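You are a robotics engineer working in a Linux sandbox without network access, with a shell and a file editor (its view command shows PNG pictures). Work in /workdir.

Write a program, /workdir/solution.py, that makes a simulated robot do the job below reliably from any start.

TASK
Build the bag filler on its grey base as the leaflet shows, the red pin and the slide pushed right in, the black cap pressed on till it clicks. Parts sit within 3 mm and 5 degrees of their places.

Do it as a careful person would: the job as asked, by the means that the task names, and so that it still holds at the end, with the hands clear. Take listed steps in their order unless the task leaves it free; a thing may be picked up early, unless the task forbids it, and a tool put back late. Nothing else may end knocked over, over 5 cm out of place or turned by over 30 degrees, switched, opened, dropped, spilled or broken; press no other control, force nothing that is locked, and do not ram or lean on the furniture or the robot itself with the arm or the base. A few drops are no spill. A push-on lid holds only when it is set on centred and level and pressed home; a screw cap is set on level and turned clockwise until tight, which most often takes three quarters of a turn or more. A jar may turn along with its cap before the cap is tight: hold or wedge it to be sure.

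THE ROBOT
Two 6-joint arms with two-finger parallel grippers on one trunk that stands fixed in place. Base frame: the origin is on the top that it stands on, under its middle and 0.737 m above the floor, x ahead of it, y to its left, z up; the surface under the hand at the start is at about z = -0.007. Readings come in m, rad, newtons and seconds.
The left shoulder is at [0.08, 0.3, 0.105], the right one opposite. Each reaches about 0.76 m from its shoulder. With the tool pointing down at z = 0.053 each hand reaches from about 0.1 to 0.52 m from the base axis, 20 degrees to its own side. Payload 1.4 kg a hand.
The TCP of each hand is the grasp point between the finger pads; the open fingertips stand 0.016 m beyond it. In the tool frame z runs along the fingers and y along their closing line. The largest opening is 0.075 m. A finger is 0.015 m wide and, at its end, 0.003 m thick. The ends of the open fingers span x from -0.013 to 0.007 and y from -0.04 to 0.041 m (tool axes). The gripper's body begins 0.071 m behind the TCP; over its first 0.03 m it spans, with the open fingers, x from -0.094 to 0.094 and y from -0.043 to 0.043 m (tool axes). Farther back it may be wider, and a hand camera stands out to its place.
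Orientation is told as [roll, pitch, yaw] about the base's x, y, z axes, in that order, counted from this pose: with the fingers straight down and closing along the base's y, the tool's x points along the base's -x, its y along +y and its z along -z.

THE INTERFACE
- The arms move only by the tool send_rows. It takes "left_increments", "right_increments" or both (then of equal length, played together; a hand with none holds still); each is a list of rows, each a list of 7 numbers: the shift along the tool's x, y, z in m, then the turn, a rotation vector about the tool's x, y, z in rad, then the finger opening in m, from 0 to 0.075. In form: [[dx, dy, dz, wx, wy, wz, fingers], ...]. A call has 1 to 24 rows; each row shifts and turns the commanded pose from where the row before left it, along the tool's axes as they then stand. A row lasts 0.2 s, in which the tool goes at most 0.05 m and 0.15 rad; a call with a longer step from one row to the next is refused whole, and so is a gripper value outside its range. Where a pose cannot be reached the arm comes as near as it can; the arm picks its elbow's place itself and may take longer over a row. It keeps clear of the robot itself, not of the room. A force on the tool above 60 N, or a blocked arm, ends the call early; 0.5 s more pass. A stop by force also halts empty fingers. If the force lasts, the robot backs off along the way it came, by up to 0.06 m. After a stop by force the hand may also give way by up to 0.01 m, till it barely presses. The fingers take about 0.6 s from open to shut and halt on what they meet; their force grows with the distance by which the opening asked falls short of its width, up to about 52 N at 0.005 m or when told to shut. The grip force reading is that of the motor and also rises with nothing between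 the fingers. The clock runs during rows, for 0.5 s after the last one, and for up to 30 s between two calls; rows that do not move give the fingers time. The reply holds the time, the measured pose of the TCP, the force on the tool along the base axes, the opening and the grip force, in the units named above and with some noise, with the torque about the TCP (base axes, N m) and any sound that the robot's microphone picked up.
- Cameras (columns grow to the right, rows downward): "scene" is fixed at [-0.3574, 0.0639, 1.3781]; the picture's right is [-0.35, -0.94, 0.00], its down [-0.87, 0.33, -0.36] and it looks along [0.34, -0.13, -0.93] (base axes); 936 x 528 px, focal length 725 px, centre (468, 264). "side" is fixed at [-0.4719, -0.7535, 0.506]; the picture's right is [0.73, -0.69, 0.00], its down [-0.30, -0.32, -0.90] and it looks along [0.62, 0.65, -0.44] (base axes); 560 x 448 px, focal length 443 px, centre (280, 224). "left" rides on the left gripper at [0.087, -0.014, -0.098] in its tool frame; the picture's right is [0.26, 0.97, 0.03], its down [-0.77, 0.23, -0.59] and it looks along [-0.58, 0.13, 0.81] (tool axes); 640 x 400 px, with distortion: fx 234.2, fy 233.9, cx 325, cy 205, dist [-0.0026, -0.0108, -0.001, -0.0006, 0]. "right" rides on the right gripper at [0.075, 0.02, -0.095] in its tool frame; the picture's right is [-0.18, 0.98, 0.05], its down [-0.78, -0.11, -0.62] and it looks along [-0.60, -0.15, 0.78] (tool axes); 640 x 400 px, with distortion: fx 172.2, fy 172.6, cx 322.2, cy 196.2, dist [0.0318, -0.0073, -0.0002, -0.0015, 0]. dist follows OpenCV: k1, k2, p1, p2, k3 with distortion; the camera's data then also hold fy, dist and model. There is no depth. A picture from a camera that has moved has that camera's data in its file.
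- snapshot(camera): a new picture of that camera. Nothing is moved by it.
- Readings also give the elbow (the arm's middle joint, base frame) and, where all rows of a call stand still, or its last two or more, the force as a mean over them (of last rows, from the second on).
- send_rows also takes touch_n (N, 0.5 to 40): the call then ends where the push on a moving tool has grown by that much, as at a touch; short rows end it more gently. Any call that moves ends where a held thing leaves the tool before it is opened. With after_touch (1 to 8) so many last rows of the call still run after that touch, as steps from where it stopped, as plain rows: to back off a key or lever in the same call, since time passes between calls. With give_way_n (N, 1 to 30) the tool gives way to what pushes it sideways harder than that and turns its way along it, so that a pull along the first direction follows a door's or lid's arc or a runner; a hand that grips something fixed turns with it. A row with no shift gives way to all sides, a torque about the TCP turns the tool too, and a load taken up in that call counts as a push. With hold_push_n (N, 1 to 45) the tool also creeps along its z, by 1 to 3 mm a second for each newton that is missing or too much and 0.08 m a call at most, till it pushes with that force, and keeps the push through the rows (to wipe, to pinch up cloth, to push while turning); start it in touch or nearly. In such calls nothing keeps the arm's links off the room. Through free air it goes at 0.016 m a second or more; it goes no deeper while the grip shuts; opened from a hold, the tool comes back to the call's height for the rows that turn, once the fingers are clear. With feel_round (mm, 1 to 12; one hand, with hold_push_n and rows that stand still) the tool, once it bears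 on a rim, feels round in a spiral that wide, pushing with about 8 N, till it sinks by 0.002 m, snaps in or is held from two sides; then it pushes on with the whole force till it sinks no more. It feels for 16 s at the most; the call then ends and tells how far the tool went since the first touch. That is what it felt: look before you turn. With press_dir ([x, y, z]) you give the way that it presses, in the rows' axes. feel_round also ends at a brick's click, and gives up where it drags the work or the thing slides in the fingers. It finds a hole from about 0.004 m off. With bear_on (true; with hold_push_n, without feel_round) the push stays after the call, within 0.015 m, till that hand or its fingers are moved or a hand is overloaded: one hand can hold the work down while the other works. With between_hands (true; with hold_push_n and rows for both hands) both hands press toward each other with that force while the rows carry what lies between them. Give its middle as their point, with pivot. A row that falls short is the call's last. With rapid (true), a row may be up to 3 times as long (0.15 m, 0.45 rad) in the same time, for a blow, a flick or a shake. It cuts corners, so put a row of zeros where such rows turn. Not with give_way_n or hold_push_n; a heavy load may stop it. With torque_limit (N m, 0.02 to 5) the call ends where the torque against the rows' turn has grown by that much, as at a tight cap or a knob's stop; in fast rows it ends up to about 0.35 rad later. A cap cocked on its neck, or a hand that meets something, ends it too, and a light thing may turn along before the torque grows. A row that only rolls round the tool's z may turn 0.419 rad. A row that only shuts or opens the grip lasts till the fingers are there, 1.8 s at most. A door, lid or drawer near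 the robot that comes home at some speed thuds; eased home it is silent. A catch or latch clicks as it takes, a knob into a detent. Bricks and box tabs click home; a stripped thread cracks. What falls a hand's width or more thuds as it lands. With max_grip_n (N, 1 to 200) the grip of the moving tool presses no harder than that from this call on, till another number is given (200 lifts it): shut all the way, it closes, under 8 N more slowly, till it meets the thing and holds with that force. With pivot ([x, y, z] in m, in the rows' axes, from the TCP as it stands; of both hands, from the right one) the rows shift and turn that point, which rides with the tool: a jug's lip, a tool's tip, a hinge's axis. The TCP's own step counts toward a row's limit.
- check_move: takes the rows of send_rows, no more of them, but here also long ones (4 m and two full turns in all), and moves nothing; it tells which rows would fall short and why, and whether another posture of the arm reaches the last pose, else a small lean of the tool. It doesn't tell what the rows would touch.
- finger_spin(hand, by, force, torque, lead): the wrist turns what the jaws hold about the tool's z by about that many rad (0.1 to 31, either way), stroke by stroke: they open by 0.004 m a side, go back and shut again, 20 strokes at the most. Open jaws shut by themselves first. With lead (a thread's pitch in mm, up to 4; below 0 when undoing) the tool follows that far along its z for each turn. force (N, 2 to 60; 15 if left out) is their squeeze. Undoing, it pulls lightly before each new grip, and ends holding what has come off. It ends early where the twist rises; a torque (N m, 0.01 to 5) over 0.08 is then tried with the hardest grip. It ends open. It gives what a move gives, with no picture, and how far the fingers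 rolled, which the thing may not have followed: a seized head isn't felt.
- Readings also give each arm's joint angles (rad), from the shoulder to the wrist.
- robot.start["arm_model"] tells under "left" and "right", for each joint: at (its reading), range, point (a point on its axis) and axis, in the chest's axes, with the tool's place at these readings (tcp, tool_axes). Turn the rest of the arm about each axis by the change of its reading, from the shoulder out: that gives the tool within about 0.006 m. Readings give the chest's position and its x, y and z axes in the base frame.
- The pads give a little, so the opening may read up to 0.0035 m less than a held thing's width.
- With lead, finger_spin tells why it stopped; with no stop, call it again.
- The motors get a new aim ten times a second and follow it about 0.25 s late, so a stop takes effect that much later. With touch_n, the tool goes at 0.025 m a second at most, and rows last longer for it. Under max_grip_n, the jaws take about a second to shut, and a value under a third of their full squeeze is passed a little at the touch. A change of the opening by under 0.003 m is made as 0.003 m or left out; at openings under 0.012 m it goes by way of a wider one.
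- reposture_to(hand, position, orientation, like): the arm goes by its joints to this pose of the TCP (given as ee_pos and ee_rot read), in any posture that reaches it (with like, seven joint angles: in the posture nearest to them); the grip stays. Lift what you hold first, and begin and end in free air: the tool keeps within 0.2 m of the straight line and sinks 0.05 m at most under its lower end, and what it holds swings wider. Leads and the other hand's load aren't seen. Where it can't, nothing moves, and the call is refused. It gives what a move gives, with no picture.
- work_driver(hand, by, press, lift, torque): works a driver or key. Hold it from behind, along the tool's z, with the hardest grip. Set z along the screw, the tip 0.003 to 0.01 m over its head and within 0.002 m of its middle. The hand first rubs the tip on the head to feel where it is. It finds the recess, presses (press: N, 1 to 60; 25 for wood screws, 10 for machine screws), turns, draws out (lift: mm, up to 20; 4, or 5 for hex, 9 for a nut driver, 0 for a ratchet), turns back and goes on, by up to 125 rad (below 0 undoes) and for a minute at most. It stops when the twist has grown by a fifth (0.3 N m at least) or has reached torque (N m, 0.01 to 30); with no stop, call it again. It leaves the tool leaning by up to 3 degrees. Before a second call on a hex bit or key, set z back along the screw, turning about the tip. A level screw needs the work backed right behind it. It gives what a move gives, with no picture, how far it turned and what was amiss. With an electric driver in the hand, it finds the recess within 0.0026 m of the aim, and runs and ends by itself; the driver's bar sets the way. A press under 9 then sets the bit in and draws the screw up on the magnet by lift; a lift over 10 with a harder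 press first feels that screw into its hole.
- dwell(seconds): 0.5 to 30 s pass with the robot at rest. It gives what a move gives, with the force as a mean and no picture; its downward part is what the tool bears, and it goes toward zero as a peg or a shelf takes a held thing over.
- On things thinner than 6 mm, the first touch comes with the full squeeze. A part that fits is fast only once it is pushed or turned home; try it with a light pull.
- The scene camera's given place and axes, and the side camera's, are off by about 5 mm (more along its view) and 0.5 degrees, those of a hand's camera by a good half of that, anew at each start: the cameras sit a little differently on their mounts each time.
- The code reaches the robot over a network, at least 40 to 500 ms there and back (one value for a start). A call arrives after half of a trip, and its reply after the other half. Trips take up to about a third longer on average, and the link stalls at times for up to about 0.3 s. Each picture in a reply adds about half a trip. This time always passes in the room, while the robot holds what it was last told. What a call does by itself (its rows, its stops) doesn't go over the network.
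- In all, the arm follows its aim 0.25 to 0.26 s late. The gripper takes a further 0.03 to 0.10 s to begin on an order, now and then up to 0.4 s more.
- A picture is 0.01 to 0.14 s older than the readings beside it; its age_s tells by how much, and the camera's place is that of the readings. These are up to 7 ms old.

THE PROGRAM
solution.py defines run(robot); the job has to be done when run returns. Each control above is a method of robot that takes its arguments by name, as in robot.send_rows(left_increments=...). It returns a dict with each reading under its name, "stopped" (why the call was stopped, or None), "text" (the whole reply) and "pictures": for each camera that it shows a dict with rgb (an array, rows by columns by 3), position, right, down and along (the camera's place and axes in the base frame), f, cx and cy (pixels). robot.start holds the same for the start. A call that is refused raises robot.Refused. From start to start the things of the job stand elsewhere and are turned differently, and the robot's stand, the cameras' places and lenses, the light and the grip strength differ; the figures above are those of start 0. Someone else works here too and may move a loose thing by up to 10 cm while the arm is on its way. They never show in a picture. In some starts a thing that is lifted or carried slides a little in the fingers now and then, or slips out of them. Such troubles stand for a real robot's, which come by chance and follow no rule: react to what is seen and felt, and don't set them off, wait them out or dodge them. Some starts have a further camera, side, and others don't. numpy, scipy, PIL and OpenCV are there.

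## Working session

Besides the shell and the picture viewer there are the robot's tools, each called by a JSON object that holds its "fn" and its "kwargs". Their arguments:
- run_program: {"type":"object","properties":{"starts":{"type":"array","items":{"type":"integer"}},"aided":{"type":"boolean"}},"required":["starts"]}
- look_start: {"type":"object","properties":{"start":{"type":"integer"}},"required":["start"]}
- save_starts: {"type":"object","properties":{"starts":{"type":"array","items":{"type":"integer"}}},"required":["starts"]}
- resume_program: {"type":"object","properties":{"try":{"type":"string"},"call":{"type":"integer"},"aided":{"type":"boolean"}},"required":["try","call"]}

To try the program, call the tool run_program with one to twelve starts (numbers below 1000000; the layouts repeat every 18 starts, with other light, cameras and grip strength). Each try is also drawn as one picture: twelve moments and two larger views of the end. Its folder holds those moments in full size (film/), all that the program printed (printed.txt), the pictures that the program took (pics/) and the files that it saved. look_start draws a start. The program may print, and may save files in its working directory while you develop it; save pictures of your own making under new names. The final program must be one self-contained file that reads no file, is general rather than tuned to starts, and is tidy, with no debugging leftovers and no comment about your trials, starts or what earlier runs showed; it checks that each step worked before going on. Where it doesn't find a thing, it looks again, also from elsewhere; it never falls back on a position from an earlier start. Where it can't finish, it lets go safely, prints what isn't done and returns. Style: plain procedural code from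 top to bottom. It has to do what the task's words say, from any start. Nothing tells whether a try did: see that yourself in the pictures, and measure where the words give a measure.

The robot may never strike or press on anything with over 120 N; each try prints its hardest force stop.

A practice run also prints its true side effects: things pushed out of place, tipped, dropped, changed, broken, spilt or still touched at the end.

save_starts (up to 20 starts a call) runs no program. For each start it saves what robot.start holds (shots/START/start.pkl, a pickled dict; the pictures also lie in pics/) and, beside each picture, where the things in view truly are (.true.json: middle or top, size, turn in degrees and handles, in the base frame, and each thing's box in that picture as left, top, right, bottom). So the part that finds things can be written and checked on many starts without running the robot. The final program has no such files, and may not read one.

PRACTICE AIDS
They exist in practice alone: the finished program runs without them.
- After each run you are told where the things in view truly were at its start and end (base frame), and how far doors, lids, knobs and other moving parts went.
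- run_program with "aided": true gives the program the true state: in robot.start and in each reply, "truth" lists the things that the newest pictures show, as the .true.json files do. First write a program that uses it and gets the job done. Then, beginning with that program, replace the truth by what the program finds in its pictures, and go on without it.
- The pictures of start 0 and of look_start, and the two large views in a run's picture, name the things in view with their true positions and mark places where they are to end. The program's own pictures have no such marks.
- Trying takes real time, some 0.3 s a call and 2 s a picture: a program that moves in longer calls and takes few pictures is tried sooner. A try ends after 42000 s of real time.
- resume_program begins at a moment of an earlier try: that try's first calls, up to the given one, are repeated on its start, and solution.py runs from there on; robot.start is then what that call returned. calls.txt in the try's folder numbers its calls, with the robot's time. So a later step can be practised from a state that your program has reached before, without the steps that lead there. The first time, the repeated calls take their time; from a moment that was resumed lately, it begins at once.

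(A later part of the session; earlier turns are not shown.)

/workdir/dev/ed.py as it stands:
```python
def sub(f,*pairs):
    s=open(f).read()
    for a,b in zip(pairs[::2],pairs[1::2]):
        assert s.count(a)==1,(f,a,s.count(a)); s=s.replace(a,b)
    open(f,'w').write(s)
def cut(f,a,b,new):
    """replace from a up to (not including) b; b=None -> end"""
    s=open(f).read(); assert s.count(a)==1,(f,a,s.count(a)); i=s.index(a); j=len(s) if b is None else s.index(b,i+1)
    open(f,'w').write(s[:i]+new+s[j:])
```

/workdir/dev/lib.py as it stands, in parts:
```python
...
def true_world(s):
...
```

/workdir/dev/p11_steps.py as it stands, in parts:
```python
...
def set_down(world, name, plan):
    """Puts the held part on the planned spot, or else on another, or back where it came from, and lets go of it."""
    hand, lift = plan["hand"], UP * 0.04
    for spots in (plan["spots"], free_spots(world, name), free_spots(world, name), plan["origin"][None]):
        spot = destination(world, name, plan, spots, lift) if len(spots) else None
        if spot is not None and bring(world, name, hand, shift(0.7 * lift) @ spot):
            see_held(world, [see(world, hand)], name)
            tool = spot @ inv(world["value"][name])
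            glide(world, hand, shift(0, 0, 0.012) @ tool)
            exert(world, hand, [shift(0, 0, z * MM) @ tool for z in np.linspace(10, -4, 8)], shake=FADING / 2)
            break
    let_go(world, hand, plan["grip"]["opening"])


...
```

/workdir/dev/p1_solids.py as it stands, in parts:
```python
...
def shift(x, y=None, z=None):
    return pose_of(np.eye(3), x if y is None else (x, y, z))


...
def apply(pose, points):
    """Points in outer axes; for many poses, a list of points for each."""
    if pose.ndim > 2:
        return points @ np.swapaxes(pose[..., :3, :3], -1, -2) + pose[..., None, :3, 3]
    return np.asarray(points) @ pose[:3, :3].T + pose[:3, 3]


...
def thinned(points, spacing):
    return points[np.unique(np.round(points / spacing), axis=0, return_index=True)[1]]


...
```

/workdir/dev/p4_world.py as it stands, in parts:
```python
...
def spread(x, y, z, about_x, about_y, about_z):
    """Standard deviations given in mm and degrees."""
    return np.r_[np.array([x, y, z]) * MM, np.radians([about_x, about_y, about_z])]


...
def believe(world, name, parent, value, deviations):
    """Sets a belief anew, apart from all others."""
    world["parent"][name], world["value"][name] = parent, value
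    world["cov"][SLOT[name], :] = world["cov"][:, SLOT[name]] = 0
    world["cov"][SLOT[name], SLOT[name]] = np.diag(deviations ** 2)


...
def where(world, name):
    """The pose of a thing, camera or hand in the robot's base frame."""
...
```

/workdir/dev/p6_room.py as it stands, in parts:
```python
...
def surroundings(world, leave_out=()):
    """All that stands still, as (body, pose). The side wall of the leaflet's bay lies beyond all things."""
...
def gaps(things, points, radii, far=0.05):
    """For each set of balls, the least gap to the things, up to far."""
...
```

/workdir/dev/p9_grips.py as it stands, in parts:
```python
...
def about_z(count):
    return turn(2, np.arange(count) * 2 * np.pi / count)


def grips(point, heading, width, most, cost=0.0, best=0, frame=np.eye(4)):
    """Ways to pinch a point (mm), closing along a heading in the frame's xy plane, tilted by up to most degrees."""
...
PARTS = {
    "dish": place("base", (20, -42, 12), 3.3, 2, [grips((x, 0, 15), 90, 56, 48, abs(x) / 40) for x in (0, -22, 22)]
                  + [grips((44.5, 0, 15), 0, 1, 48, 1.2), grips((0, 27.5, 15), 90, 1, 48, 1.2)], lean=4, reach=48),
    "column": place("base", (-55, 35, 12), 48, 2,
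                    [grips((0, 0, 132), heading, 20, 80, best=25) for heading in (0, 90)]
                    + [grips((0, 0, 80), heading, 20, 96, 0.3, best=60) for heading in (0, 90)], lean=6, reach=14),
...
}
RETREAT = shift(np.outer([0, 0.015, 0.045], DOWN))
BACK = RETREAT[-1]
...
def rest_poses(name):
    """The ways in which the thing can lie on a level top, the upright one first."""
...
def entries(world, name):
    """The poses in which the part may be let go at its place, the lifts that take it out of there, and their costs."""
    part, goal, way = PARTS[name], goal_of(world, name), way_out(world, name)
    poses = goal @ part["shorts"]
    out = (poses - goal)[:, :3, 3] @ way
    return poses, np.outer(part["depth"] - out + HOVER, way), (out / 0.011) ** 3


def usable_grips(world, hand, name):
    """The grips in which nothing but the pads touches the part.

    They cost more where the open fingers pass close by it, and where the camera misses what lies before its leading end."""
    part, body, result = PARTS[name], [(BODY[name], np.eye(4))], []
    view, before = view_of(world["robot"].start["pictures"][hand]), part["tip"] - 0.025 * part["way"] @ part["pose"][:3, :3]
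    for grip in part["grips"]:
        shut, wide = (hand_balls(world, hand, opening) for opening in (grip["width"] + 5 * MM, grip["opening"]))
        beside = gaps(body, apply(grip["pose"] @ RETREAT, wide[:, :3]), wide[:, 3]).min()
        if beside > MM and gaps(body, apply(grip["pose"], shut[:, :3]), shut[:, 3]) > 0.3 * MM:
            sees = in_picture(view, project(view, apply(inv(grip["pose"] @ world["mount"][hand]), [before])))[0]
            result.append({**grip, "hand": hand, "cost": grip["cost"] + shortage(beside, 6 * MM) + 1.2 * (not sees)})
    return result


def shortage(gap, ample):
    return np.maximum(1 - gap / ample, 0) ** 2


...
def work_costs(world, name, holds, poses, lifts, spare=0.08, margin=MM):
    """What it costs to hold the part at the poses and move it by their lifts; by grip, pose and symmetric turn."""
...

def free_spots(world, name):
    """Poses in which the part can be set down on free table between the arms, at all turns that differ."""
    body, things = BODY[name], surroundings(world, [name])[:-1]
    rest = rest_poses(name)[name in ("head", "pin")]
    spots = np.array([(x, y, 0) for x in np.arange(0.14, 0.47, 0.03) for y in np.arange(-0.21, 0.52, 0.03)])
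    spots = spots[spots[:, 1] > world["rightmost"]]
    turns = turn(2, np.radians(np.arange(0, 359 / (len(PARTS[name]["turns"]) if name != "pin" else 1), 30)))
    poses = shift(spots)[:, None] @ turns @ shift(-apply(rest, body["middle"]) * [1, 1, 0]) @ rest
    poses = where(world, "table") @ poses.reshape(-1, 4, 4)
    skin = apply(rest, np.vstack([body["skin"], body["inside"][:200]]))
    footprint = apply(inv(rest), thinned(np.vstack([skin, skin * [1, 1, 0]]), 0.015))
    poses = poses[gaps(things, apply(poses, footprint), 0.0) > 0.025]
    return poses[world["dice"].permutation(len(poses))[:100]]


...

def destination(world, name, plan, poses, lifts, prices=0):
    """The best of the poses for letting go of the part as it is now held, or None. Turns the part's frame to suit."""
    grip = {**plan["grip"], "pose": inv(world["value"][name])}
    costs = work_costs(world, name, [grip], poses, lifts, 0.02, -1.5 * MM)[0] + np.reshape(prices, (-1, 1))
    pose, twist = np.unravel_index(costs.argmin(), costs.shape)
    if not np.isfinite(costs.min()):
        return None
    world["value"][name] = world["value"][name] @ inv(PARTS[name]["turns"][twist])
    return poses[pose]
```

View /workdir/v/a.png

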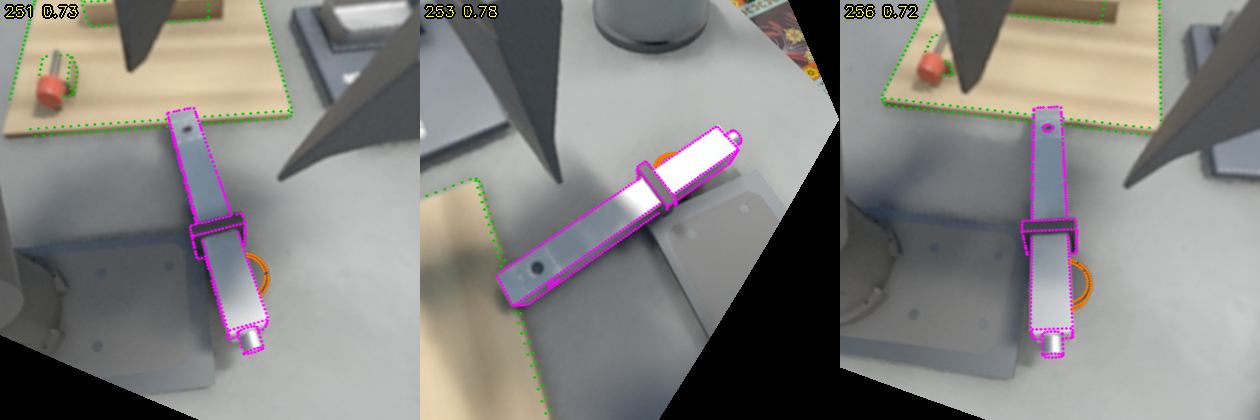

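```bash
cd /workdir/dev; sed -n '1,/^def try_pose/p' p10_find.py
```

```text
# ---------------------------------------------------------------- finding things anywhere on the table
# A colour is a range of three logarithms, taken against the table: brightness, red over green and blue over green.

GREY = [(-0.15, 0.12), (-0.12, 0.25)]
PATCHES = {
    "leaflet": ((0, -22, 132), 160, [(-9, 9)] + GREY),
    "hopper": ((0, 0, 60), 35, [(-0.9, 9), (0.45, 9), (-9, -0.3)]),
    "lid": ((0, 0, 8), 42, [(0.3, 9)] + GREY),
    "board": ((0, 0, 8), 135, [(-0.7, 9), (0.1, 0.4), (-0.8, -0.2)]),
    "base": ((0, 0, 11), 70, [(-1.3, 0.1), (-0.15, 0), (0.13, 0.3)]),
    "spout": ((0, 0, 40), 22, [(-0.9, 9), (-0.05, 0.45), (-9, -0.7)]),
    "slide": ((0, 5, 15), 35, [(0.25, 9)] + GREY),
    "head": ((70, 0, 35), 35, [(-2, 9), (-9, -0.45), (-0.2, 0.4)]),
    "pin": ((0, 0, 7.5), 7, [(-0.9, 9), (0.6, 9), (-0.4, 0.6)]),
    "cap": ((0, 0, 8), 11, [(-9, -0.55)] + GREY),
    "dish": ((0, 0, 10), 40, [(-0.7, 9)] + GREY),
    "cover": ((0, 0, 8), 28, [(-9, 9)] + GREY),
    "column": ((0, 0, 104), 13, [(-9, -0.45)] + GREY),
}
SURE = {"leaflet": 0.27, "board": 0.3, "pin": 0.3, "column": 0.4, "head": 0.42, "spout": 0.42}
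CRADLED = shift(-0.0705, -0.126, 0.024) @ turn(0, -np.pi / 2)
CELL = 0.005
TOP = np.stack(np.meshgrid(np.arange(-27, 135) * CELL, np.arange(-141, 177) * CELL, 0, indexing="ij"), -1)[:, :, 0]


def prepared(world, view):
    """The view with its camera's pose, what may block it, its colours and its edges.

    None where it shows too little of the table, or where it is not yet known well which way the camera looked."""
    then = {**world, "read": view["read"]}
    view = {**view, "eye": where(then, view["camera"]), "things": blockers(then, view)}
    table = apply(where(world, "table"), TOP[27:125:3, 60:300 if known(world, "leaflet") else 225:3].reshape(-1, 3))
    pixels = project(view, apply(inv(view["eye"]), table))
    seen = in_picture(view, pixels) & unhidden(view["eye"][:3, 3], table, view["things"] + surroundings(world)[-2:-1])
    swivel = influence(then, view["camera"])[3:]
    if seen.sum() < 10 or np.trace(swivel @ world["cov"] @ swivel.T) > np.radians(2) ** 2:
        return None
    logs = np.log(view["tone"] / np.median(sample(view["tone"], pixels[None, seen])[0], 0)) * 2
    colours = np.dstack([logs.max(2), logs[..., 0] - logs[..., 1], logs[..., 2] - logs[..., 1]])
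    directions = edge_directions(view["tone"], 0.4)
    length = np.linalg.norm(directions, axis=2, keepdims=True)
    strong = blurred(np.dstack([directions, length]) * length ** 2, 1.2)
    return {**view, "colours": colours, "directions": directions, "strong": strong}


def usable(world, views):
    return [view for view in (prepared(world, view) for view in views) if view]


def clarity(view, points):
    """The pixels of the points, and how clearly the view shows them, from 0 to 1."""
    eye = view["eye"][:3, 3]
    pixels = project(view, apply(inv(view["eye"]), points))
    seen = in_picture(view, pixels)
    seen[seen] = unhidden(eye, points[seen], view["things"])
    return pixels, seen * np.minimum(view["f"][0] * 2 * MM / np.linalg.norm(points - eye, axis=1), 1) ** 2


def likeness(view, name, pixels):
    """How much the pixels have the colour of the thing's patch, from 0 to 1."""
    colours, (low, high) = sample(view["colours"], pixels), np.array(PATCHES[name][2]).T
    return np.exp(-(((colours - np.clip(colours, low, high)) / [0.17, 0.09, 0.09]) ** 2).sum(-1))


def likely_tiles(world, name, views, height, width):
    """Middles of squares at this height where the views show the thing's colour and bent edges, the best first."""
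    points = apply(where(world, "table"), TOP.reshape(-1, 3) + UP * (height + 3 * MM))
    coarse, size, sums = points.reshape(TOP.shape)[1::3, 1::3], PATCHES[name][1] * MM / CELL, 0
    plumb = points.reshape(TOP.shape)[:, :, None] - np.linspace(0, height - 2 * MM, 3)[:, None] * UP
    open_table = gaps(surroundings(world, ["board", "base"])[:-1], plumb, 0.0, 0.01) > 6 * MM
    for view in views:
        pixels = project(view, apply(inv(view["eye"]), points)).reshape(TOP.shape[:2] + (2,))
        weights = clarity(view, coarse.reshape(-1, 3))[1].reshape(coarse.shape[:2]).repeat(3, 0).repeat(3, 1)
        weights = weights / (1 if view["camera"] != "scene camera" else 3)
        unexplained = open_table & (cv2.erode(weights, np.ones((5, 5))) > 0)
        edges = blurred(sample(view["strong"], pixels) * unexplained[..., None], 0.8 * size)
        bent = edges[..., 2] - np.linalg.norm(edges[..., :2], axis=2)
        sums = sums + np.dstack([likeness(view, name, pixels) * weights, bent * weights, weights])
    inner, outer = (means[..., :2] / (means[..., 2:] + 0.1) for means in (blurred(sums, 0.5 * size), blurred(sums, 1.3 * size)))
    heat = ((inner[..., 0] - 0.6 * outer[..., 0]) * np.tanh(inner[..., 1] / 0.08) * open_table).ravel()
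    for other, furthest in (("base", 0.75), ("board", 0.95)):
        if known(world, other):
            heat = heat * (1 - (np.linalg.norm(points - where(world, other)[:3, 3], axis=1) / furthest) ** 4).clip(0)
    points = points[np.argsort(-heat)[:(heat > max(0.01, 0.2 * heat.max())).sum()]]
    tiles = np.c_[np.round(points[:, :2] / width) * width, points[:, 2] - 3 * MM]
    return tiles[np.sort(np.unique(tiles.round(3), axis=0, return_index=True)[1])]


def best_views(views, point, radius):
    """The clearest view of the scene camera and the clearest of the hands' for a thing there, each with its weight."""
    around = point + 0.012 * UP + np.vstack([np.zeros(3), about_z(6)[:, :3, 0] * 0.7 * radius])
    rated = sorted([(clarity(view, around)[1].mean(), view) for view in views], key=lambda pair: -pair[0])
    scene, hands = ([pair for pair in rated if (pair[1]["camera"] == "scene camera") == kind] for kind in (True, False))
    return [pair for pair in scene[:1] + hands[:2] if pair[0] > max(0.1, 0.4 * rated[0][0])]


def rough_poses(world, name, rated, rest, spot, step):
    """Poses near the spot in which the thing's edges run most like those in the views, each with its score."""
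    body, patch = BODY[name], np.array(PATCHES[name][0]) * MM
    moves = np.stack(np.meshgrid(*[np.arange(-8, 9) * step] * 2, 0), -1).reshape(-1, 3)
    moves[:, 2] = top_under(world, spot + moves) * (name in PARTS)
    alike = symmetry(name) if abs(rest[2, 2]) > 0.99 else 1
    headings = np.arange(-2, -1.1, 0.05) if name == "leaflet" else np.arange(0, 6.28 / alike, 0.3 if alike > 4 else 0.1)
    poses = shift(spot) @ turn(2, headings) @ shift(-apply(rest, patch)) @ rest
    scores = np.zeros((len(poses), len(moves)))
    for weight, view in rated:
        to_camera = inv(view["eye"]).astype(np.float32)
        blur = min(8.0, 0.55 * step * view["f"][0] / np.linalg.norm(apply(to_camera, spot)))
        directions = blurred(view["directions"], blur) * np.hypot(1, blur / 1.6)
        ray = unit(spot - view["eye"][:3, 3])
        things = [(other, pose) for other, pose in view["things"] if other["radius"] + 1.5 * body["radius"]
                  > np.linalg.norm(np.cross(ray, apply(pose, other["middle"]) - spot))] * int(body["radius"] > 0.09)
        for i, pose in enumerate(poses):
            edges = visible_edges(view, view["eye"], body, pose, [(body, pose)] + things, 120)
            if len(edges[0]) > 11:
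                moved = apply(to_camera @ pose, edges[0]) + (moves @ to_camera[:3, :3].T)[:, None]
                normals = edge_pixels(view, view["eye"], pose, *edges)[1]
                scores[i] += weight * edge_agreement(directions, project(view, moved), normals)
    best = scores.max(1) / sum(weight for weight, _ in rated)
    tops = np.flatnonzero((best >= np.roll(best, 1)) & (best >= np.roll(best, -1)) & (best > 0.8 * best.max()))
    return [(best[i], shift(moves[scores[i].argmax()]) @ poses[i]) for i in tops[np.argsort(-best[tops])][:3]]


def evidence(name, rated, pose):
    """How well the edges in the views agree with the thing's, and how well its colour does; 1 leaves little doubt."""
    body, (patch, radius, _) = BODY[name], PATCHES[name]
    inside = apply(pose, body["inside"][np.linalg.norm(body["inside"] / MM - patch, axis=1) < 1.2 * radius][:60])
    moves = np.stack(np.meshgrid(*[np.arange(-3, 4)] * 2), -1).reshape(-1, 1, 2)
    ratings = np.zeros((len(rated), 2))
    for i, (_, view) in enumerate(rated):
        things = [thing for thing in view["things"] if thing[0] is not body]
        edges = visible_edges(view, view["eye"], body, pose, [(body, pose)] + things)
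        if len(edges[0]) > 11:
            pixels, normals, _ = edge_pixels(view, view["eye"], pose, *edges)
            agreement = edge_agreement(view["directions"], pixels + moves, normals) - 1.6 / np.sqrt(len(normals))
            pixels, weights = clarity({**view, "things": things}, inside)
            colours = likeness(view, name, pixels[None] + moves[agreement.argmax()])[0]
            ratings[i] = agreement.max(), colours @ weights / (weights.sum() + 1e-6)
    edges, colour = np.average(ratings, 0, [weight for weight, _ in rated])
    colour = (colour + ratings[:, 1].max()) / 2
    return edges / (0.85 + 0.45 / len(rated)) / SURE.get(name, 0.5), min(1.0, colour + 0.4)


def try_pose(world, name, rated, pose, slack):
```

```bash
cd /workdir/dev; cat > t.py <<'E'
from ed import *
cut('p9_grips.py','def free_spots(','def destination(','''def free_spots(world, name, any_side=False):
    """Some poses in which the part can be set down on free table between the arms, on its handiest side or on any."""
    body, things, rests, result = BODY[name], surroundings(world, [name])[:-1], rest_poses(name), []
    spots = np.array([(x, y, 0) for x in np.arange(0.14, 0.47, 0.03) for y in np.arange(-0.21, 0.52, 0.03)])
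    spots = spots[spots[:, 1] > world["rightmost"]]
    for rest in rests if any_side else [rests[name in ("head", "pin")]]:
        poses = shift(spots)[:, None] @ about_z(12) @ shift(-apply(rest, body["middle"]) * [1, 1, 0]) @ rest
        poses = where(world, "table") @ world["dice"].permutation(poses.reshape(-1, 4, 4))
        skin = apply(rest, np.vstack([body["skin"], body["inside"][:200]]))
        footprint = apply(inv(rest), thinned(np.vstack([skin, skin * [1, 1, 0]]), 0.015))
        result.append(poses[gaps(things, apply(poses, footprint), 0.0) > 0.025][:100])
    return np.concatenate(result)


def detour_costs(world, name, holds, taking, giving, spots, shun):
    """By grip and spot, the cost of setting the part down there and taking it on to its place with one or two new grips."""
    count, prices = min(120, 900 // len(PARTS[name]["turns"])), np.array([grip["cost"] for grip in holds])
    some = np.unique([np.argsort(np.minimum(costs, 99) + world["dice"].uniform(0, 1.5, len(holds)))[:count] for costs in (taking, giving)])
    there = np.full((len(holds), len(spots)), np.inf)
    there[some] = work_costs(world, name, [holds[i] for i in some], spots, UP * 0.04).min(2) + 1.5
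    for _ in range(2):
        onward = (there + giving[:, None]).min(0)
        giving = np.minimum(giving, (there + onward).min(1) + prices + 2)
    for point in shun:
        onward += 30 * shortage(np.linalg.norm(apply(spots, BODY[name]["corners"]) - point, axis=2).min(1), 0.15)
    return taking[:, None] + there + onward


def plan_carry(world, name, shun=()):
    """The best way to take the part to its place, or to a spot from which a new grip can take it on.

    With points to shun, it is always a spot, far from them. Gives the cost, which is inf where there is no way, the
    grip, the symmetric turn of the part that goes with it, and the spot if there is one."""
    holds = [grip for hand in HANDS for grip in usable_grips(world, hand, name)]
    prices, (poses, lifts, outs) = np.array([grip["cost"] for grip in holds]), entries(world, name)
    lift = UP * 0.05 if world["parent"][name] == "table" else lifts[0]
    here = work_costs(world, name, holds, where(world, name)[None], lift, 0.06, -4 * MM)[:, 0]
    taking = here.min(1) + prices
    giving = 1.5 * ((work_costs(world, name, holds, poses, lifts).min(2) + outs).min(1) + prices)
    best = (here.min(1) + giving).argmin()
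    cost, stop = np.inf if len(shun) else here[best].min() + giving[best], []
    for any_side, extra in ((False, 3.5), (True, 10)):
        spots = free_spots(world, name, any_side) if cost > taking.min() + giving.min() + extra else []
        totals = detour_costs(world, name, holds, taking, giving, spots, shun) if len(spots) else np.array(np.inf)
        if totals.min() < cost:
            cost, best, stop = totals.min(), totals.min(1).argmin(), spots[[totals.min(0).argmin()]]
    return {"cost": cost, "hand": holds[best]["hand"], "grip": holds[best], "lift": lift, "spots": stop,
            "twist": PARTS[name]["turns"][here[best].argmin()]}


''')
sub('p11_steps.py','free_spots(world, name), free_spots(world, name), plan','free_spots(world, name), free_spots(world, name, True), plan')
E
python3 t.py; cat > t_rest.py <<'E'
from lib import *
def one(n):
    w=true_world(int(sys.argv[1])); out=[]
    for k in PARTS:
        if k==n: break
        believe(w,k,PARTS[k]['parent'],PARTS[k]['pose'],spread(1,1,1,1,1,1)); w['built'].append(k)
    S=free_spots(w,n,True)
    for rest in rest_poses(n):
        txt=f'{np.degrees(np.arccos(rest[2,2].clip(-1,1))):.0f}:'; t0=time.time()
        for sp in [s for s in S if np.allclose(s[2,:3],rest[2,:3])][:2]:
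            w['value'][n]=inv(where(w,'table'))@sp
            for k in range(4):
                p=plan_carry(w,n); txt+=f" {p['cost']:.0f}"
                if not len(p['spots']): break
                w['value'][n]=inv(where(w,'table'))@p['spots'][0]; txt+=f">{np.degrees(np.arccos(p['spots'][0][2,2].clip(-1,1))):.0f}"
            txt+=','
        out.append(txt+f' {time.time()-t0:.0f}s')
    return n+' '+' | '.join(out)
from multiprocessing import Pool
with Pool(2) as p:
    for l in p.imap(one,sys.argv[2:] or list(PARTS)): print(l,flush=True)
E
export OMP_NUM_THREADS=1 OPENBLAS_NUM_THREADS=1; python3 t_rest.py 12
```

```text
dish 0: 0, 1, 2s | 180: inf, inf, 2s | 90: 6, inf, 1s | 90: 4, inf, 2s
column 0: 0, 1, 2s | 87: 4, 4, 2s
pin 0: inf, inf, 41s | 90: 6, 6, 15s
head 0: 2, 3, 3s | 15: 3, 3, 2s | 166: inf, inf, 2s | 166: inf, inf, 2s | 90: 7>72 2, 2, 13s | 72: inf, 4, 2s | 90: 8>15 2, 3, 5s | 90: inf, 8>15 2, 4s | 90: 10>15 3, 9>0 2, 15s | 90: inf, 17>15 3, 5s
cap 0: 2, 3, 2s | 180: inf, inf, 1s | 90: 4, inf, 1s
spout 0: 1, 2, 2s | 180: inf, inf, 1s | 72: 2, 2, 2s | 90: 5, inf, 1s
slide 0: 1, 1, 1s | 169: inf, inf, 1s | 90: 7>0 2, 7>0 2, 10s | 90: inf, 3, 1s | 126: inf, inf, 1s | 126: inf, inf, 1s | 90: 15>0 2, inf, 5s | 90: inf, 3, 1s
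cover 0: 2, 1, 3s | 180: inf, inf, 2s | 111: inf, inf, 2s | 127: inf, inf, 2s | 90: inf, 4, 2s | 90: 4, 6>0 1, 16s
hopper 0: 1, 1, 1s | 180: inf, inf, 0s | 65: 1, 1, 1s
lid 0: 2, 2, 2s | 180: inf, inf, 1s | 155: inf, inf, 1s | 90: inf, 3, 1s
```

```bash
cd /workdir/dev; cat > t.py <<'E'
from ed import *
sub('p9_grips.py','''RETREAT = shift(''','''TURNING_GRIPS = {name: sum([grips(*pinch, 180, 1, 120) for pinch in pinches], []) for name, pinches in {
    "dish": [((0, 0, 7), 90, 56)], "head": [((0, 0, 35), 90, 30.8), ((104.2, 0, 42), 0, 7.7)], "cap": [((0, 0, 4), 90, 28)],
    "spout": [((0, 0, 12), 90, 32)], "slide": [((0, -10, 8), 0, 48.4), ((0, -51, 33), 90, 11)],
    "cover": [((0, 0, 2), 90, 60), ((0, 0, 15), 0, 47.2)], "hopper": [((0, 0, 10), 90, 40.4)], "lid": [((0, 0, 20), 90, 20)]}.items()}
RETREAT = shift(''','''    for grip in part["grips"]:
''','''    for grip in part["grips"] + (TURNING_GRIPS.get(name, []) if where(world, name)[2, 2] < 0.5 else []):
''','''    """The grips in which nothing but the pads touches the part.
''','''    """The grips in which nothing but the pads touches the part; there are further ones for a part that has tipped over.
''')
E
python3 t.py; export OMP_NUM_THREADS=1 OPENBLAS_NUM_THREADS=1; python3 t_rest.py 12 dish head cap spout slide cover hopper lid
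```

```text
dish 0: 0, 1, 2s | 180: 16>90 8>0 0, 10>90 3, 60s | 90: 6, inf, 2s | 90: 4, 8>90 4, 28s
head 0: 2, 3, 3s | 15: 3, 3, 2s | 166: 15>166 8>72 2, 15>166 8>72 2, 53s | 166: 11>72 6, 8>72 2, 29s | 90: 7>90 2, 2, 18s | 72: 9>90 3, 4, 17s | 90: 8>15 2, 3, 7s | 90: 5, 8>15 2, 7s | 90: 10>15 3, 9>0 2, 18s | 90: inf, 17>15 3, 7s
cap 0: 2, 3, 2s | 180: 11>90 4, inf, 128s | 90: 4, 6, 4s
spout 0: 1, 2, 2s | 180: 7>90 2, 7>90 2, 158s | 72: 2, 2, 4s | 90: 5, 6>72 2, 68s
slide 0: 1, 1, 1s | 169: 9>90 3, 28>169 9>90 4, 42s | 90: 8>0 3, 7>0 2, 9s | 90: 8>90 3, 3, 15s | 126: 8>90 3, 11>90 4, 28s | 126: inf, inf, 2s | 90: 15>0 2, 16>169 9>90 4, 31s | 90: inf, 3, 1s
cover 0: 2, 1, 3s | 180: 9>90 3, 8>90 3, 54s | 111: 6, 6, 4s | 127: 16>90 3, 9>90 4, 57s | 90: inf, 4, 4s | 90: 4, 5>0 1, 13s
hopper 0: 1, 1, 1s | 180: 6>65 1, 6>65 1, 126s | 65: 1, 1, 2s
lid 0: 2, 2, 2s | 180: inf, inf, 2s | 155: inf, inf, 2s | 90: 3, 3, 3s
```

```bash
cd /workdir/dev; cat order.txt; wc -l p*.py; ls ../runs | tail -30; cat p12_main.py
```

```text
p0_head p1_solids p2_parts p3_arm p3a_cam p4_world p5_fit p6_room p7_move p8_look p9_grips p10_find p10b_survey p11_steps p12_main
    13 p0_head.py
   213 p10_find.py
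   135 p10b_survey.py
   352 p11_steps.py
    91 p12_main.py
   193 p1_solids.py
    82 p2_parts.py
    68 p3_arm.py
    50 p3a_cam.py
   187 p4_world.py
   152 p5_fit.py
   150 p6_room.py
   174 p7_move.py
    83 p8_look.py
   214 p9_grips.py
    13 path.py
  2170 total
020_start3
021_start0
021_start1
021_start15
021_start9
022_start3
023_start0
023_start1
023_start12
023_start2
023_start4
023_start7
024_start0
024_start1
024_start11
024_start15
024_start5
024_start8
024_start9
025_start0
025_start1
025_start8
026_start11
026_start13
026_start15
026_start16
026_start17
026_start5
026_start9
027_start11
# ---------------------------------------------------------------- the job

def plan_step(world, name):
    """The part to move next and the plan for that: this one, or first a loose one that is much in its way."""
    plan = plan_carry(world, name)
    ends = np.array([where(world, name), goal_of(world, name)])[:, :3, 3]
    options = [(plan["cost"], name, plan)]
    for other in loose_parts(world) if plan["cost"] > 7.5 else ():
        if other != name and gaps([(BODY[other], where(world, other))], ends, 0.0, 0.2) < 0.11:
            without = at_readings(world, world["read"])
            forget(without, other)
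            cost = plan_carry(without, name)["cost"] + 1
            if cost < plan["cost"]:
                aside = plan_carry(world, other, ends)
                options.append((cost + 0.3 * aside["cost"], other, aside))
    return min(options, key=lambda option: option[0])[1:]


def move_on(world, name):
    """Takes one part, and puts it in its place, on a spot for a better grip, or out of this one's way."""
    moved, plan = plan_step(world, name)
    log(moved, plan["hand"], f'cost {plan["cost"]:.1f}', "spots", len(plan["spots"]), inv(plan["grip"]["pose"])[:3, 3] * 1e3, plan["grip"]["pose"][:3, 2], plan["grip"]["pose"][:3, 1])
    hand, tool = plan["hand"], where(world, moved) @ plan["twist"] @ plan["grip"]["pose"]
    if np.isfinite(plan["cost"]) and park(world, OTHER[hand]) and pick(world, moved, plan):
        deliver(world, moved, plan)
    else:
        world["failed"][hand].append(tool)
    if moved != name:
        locate(world, moved)


def build_in(world, name):
    """Works at the part until it sits in its place. Tells whether it does."""
    part = PARTS[name]
    world.update(failed={hand: [] for hand in HANDS}, clicked=False)
    for attempt in range(9):
        try:
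            if world["parent"][name] == "table":
                check_table(world)
                if not known(world, "base") or not locate(world, name):
                    return False
                if name == "column" and not find_hole(world):
                    continue
            move_on(world, name)
        except RuntimeError as trouble:
            print(trouble)
            log(trouble)
            if np.linalg.norm((where(world, name) - goal_of(world, name))[:2, 3]) < 0.03 + part["depth"] * (name == "pin"):
                believe(world, name, part["parent"], part["pose"], spread(2, 2, 2, 3, 3, 3))
                world["doubtful"].discard(name)
        if world["parent"][name] != "table" and seat(world, name, 1 + 0.15 * attempt):
            rest_on(world, name, part["parent"], part["pose"], spread(1, 1, 0.5, 0.7, 0.7, 1))
            world["built"].append(name)
            return True
    return False


def still_home(world, name):
    """Looks again whether a built part sits in its place, and puts it right if it doesn't. Tells whether it does."""
    part = PARTS[name]
    slack = spread(*(3 * np.abs(part["pose"][:3, :3] @ part["push"])), 0, 0, 0) if part["force"] else spread(4, 4, 2, 4, 4, 5)
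    for hands, leeway in ((HANDS, 1), (["left"], 1.2), (["right"], 1.4)):
        doubt(world, name, slack / 3)
        if inspect(world, name, [side_view(world, name, hands)], slack) and misfit(world, name) < leeway:
            log("still", name, off_goal(world, name), misfit(world, name))
            return True
        log("NOT still", name, off_goal(world, name), misfit(world, name))
        if part["force"]:
            return push_home(world, name)
    world["built"].remove(name)
    forget(world, name)
    return build_in(world, name)


def build(world):
    """Does the job. Gives the names of the parts that are not in place."""
    for name in survey(world):
        print(f"the {name} was not found at first")
    for name in PARTS:
        if not (known(world, "base") and build_in(world, name) and (name != "pin" or still_home(world, "dish"))):
            return [name for name in PARTS if name not in world["built"]]
    return [name for name in ("pin", "slide", "dish") if not still_home(world, name)]


def run(robot):
    world = new_world(robot)
    undone = build(world)
    for hand in HANDS:
        if not park(world, hand):
            rise(world, hand)
    print("not in place: " + ", ".join(undone) if undone else "the bag filler is built")
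```

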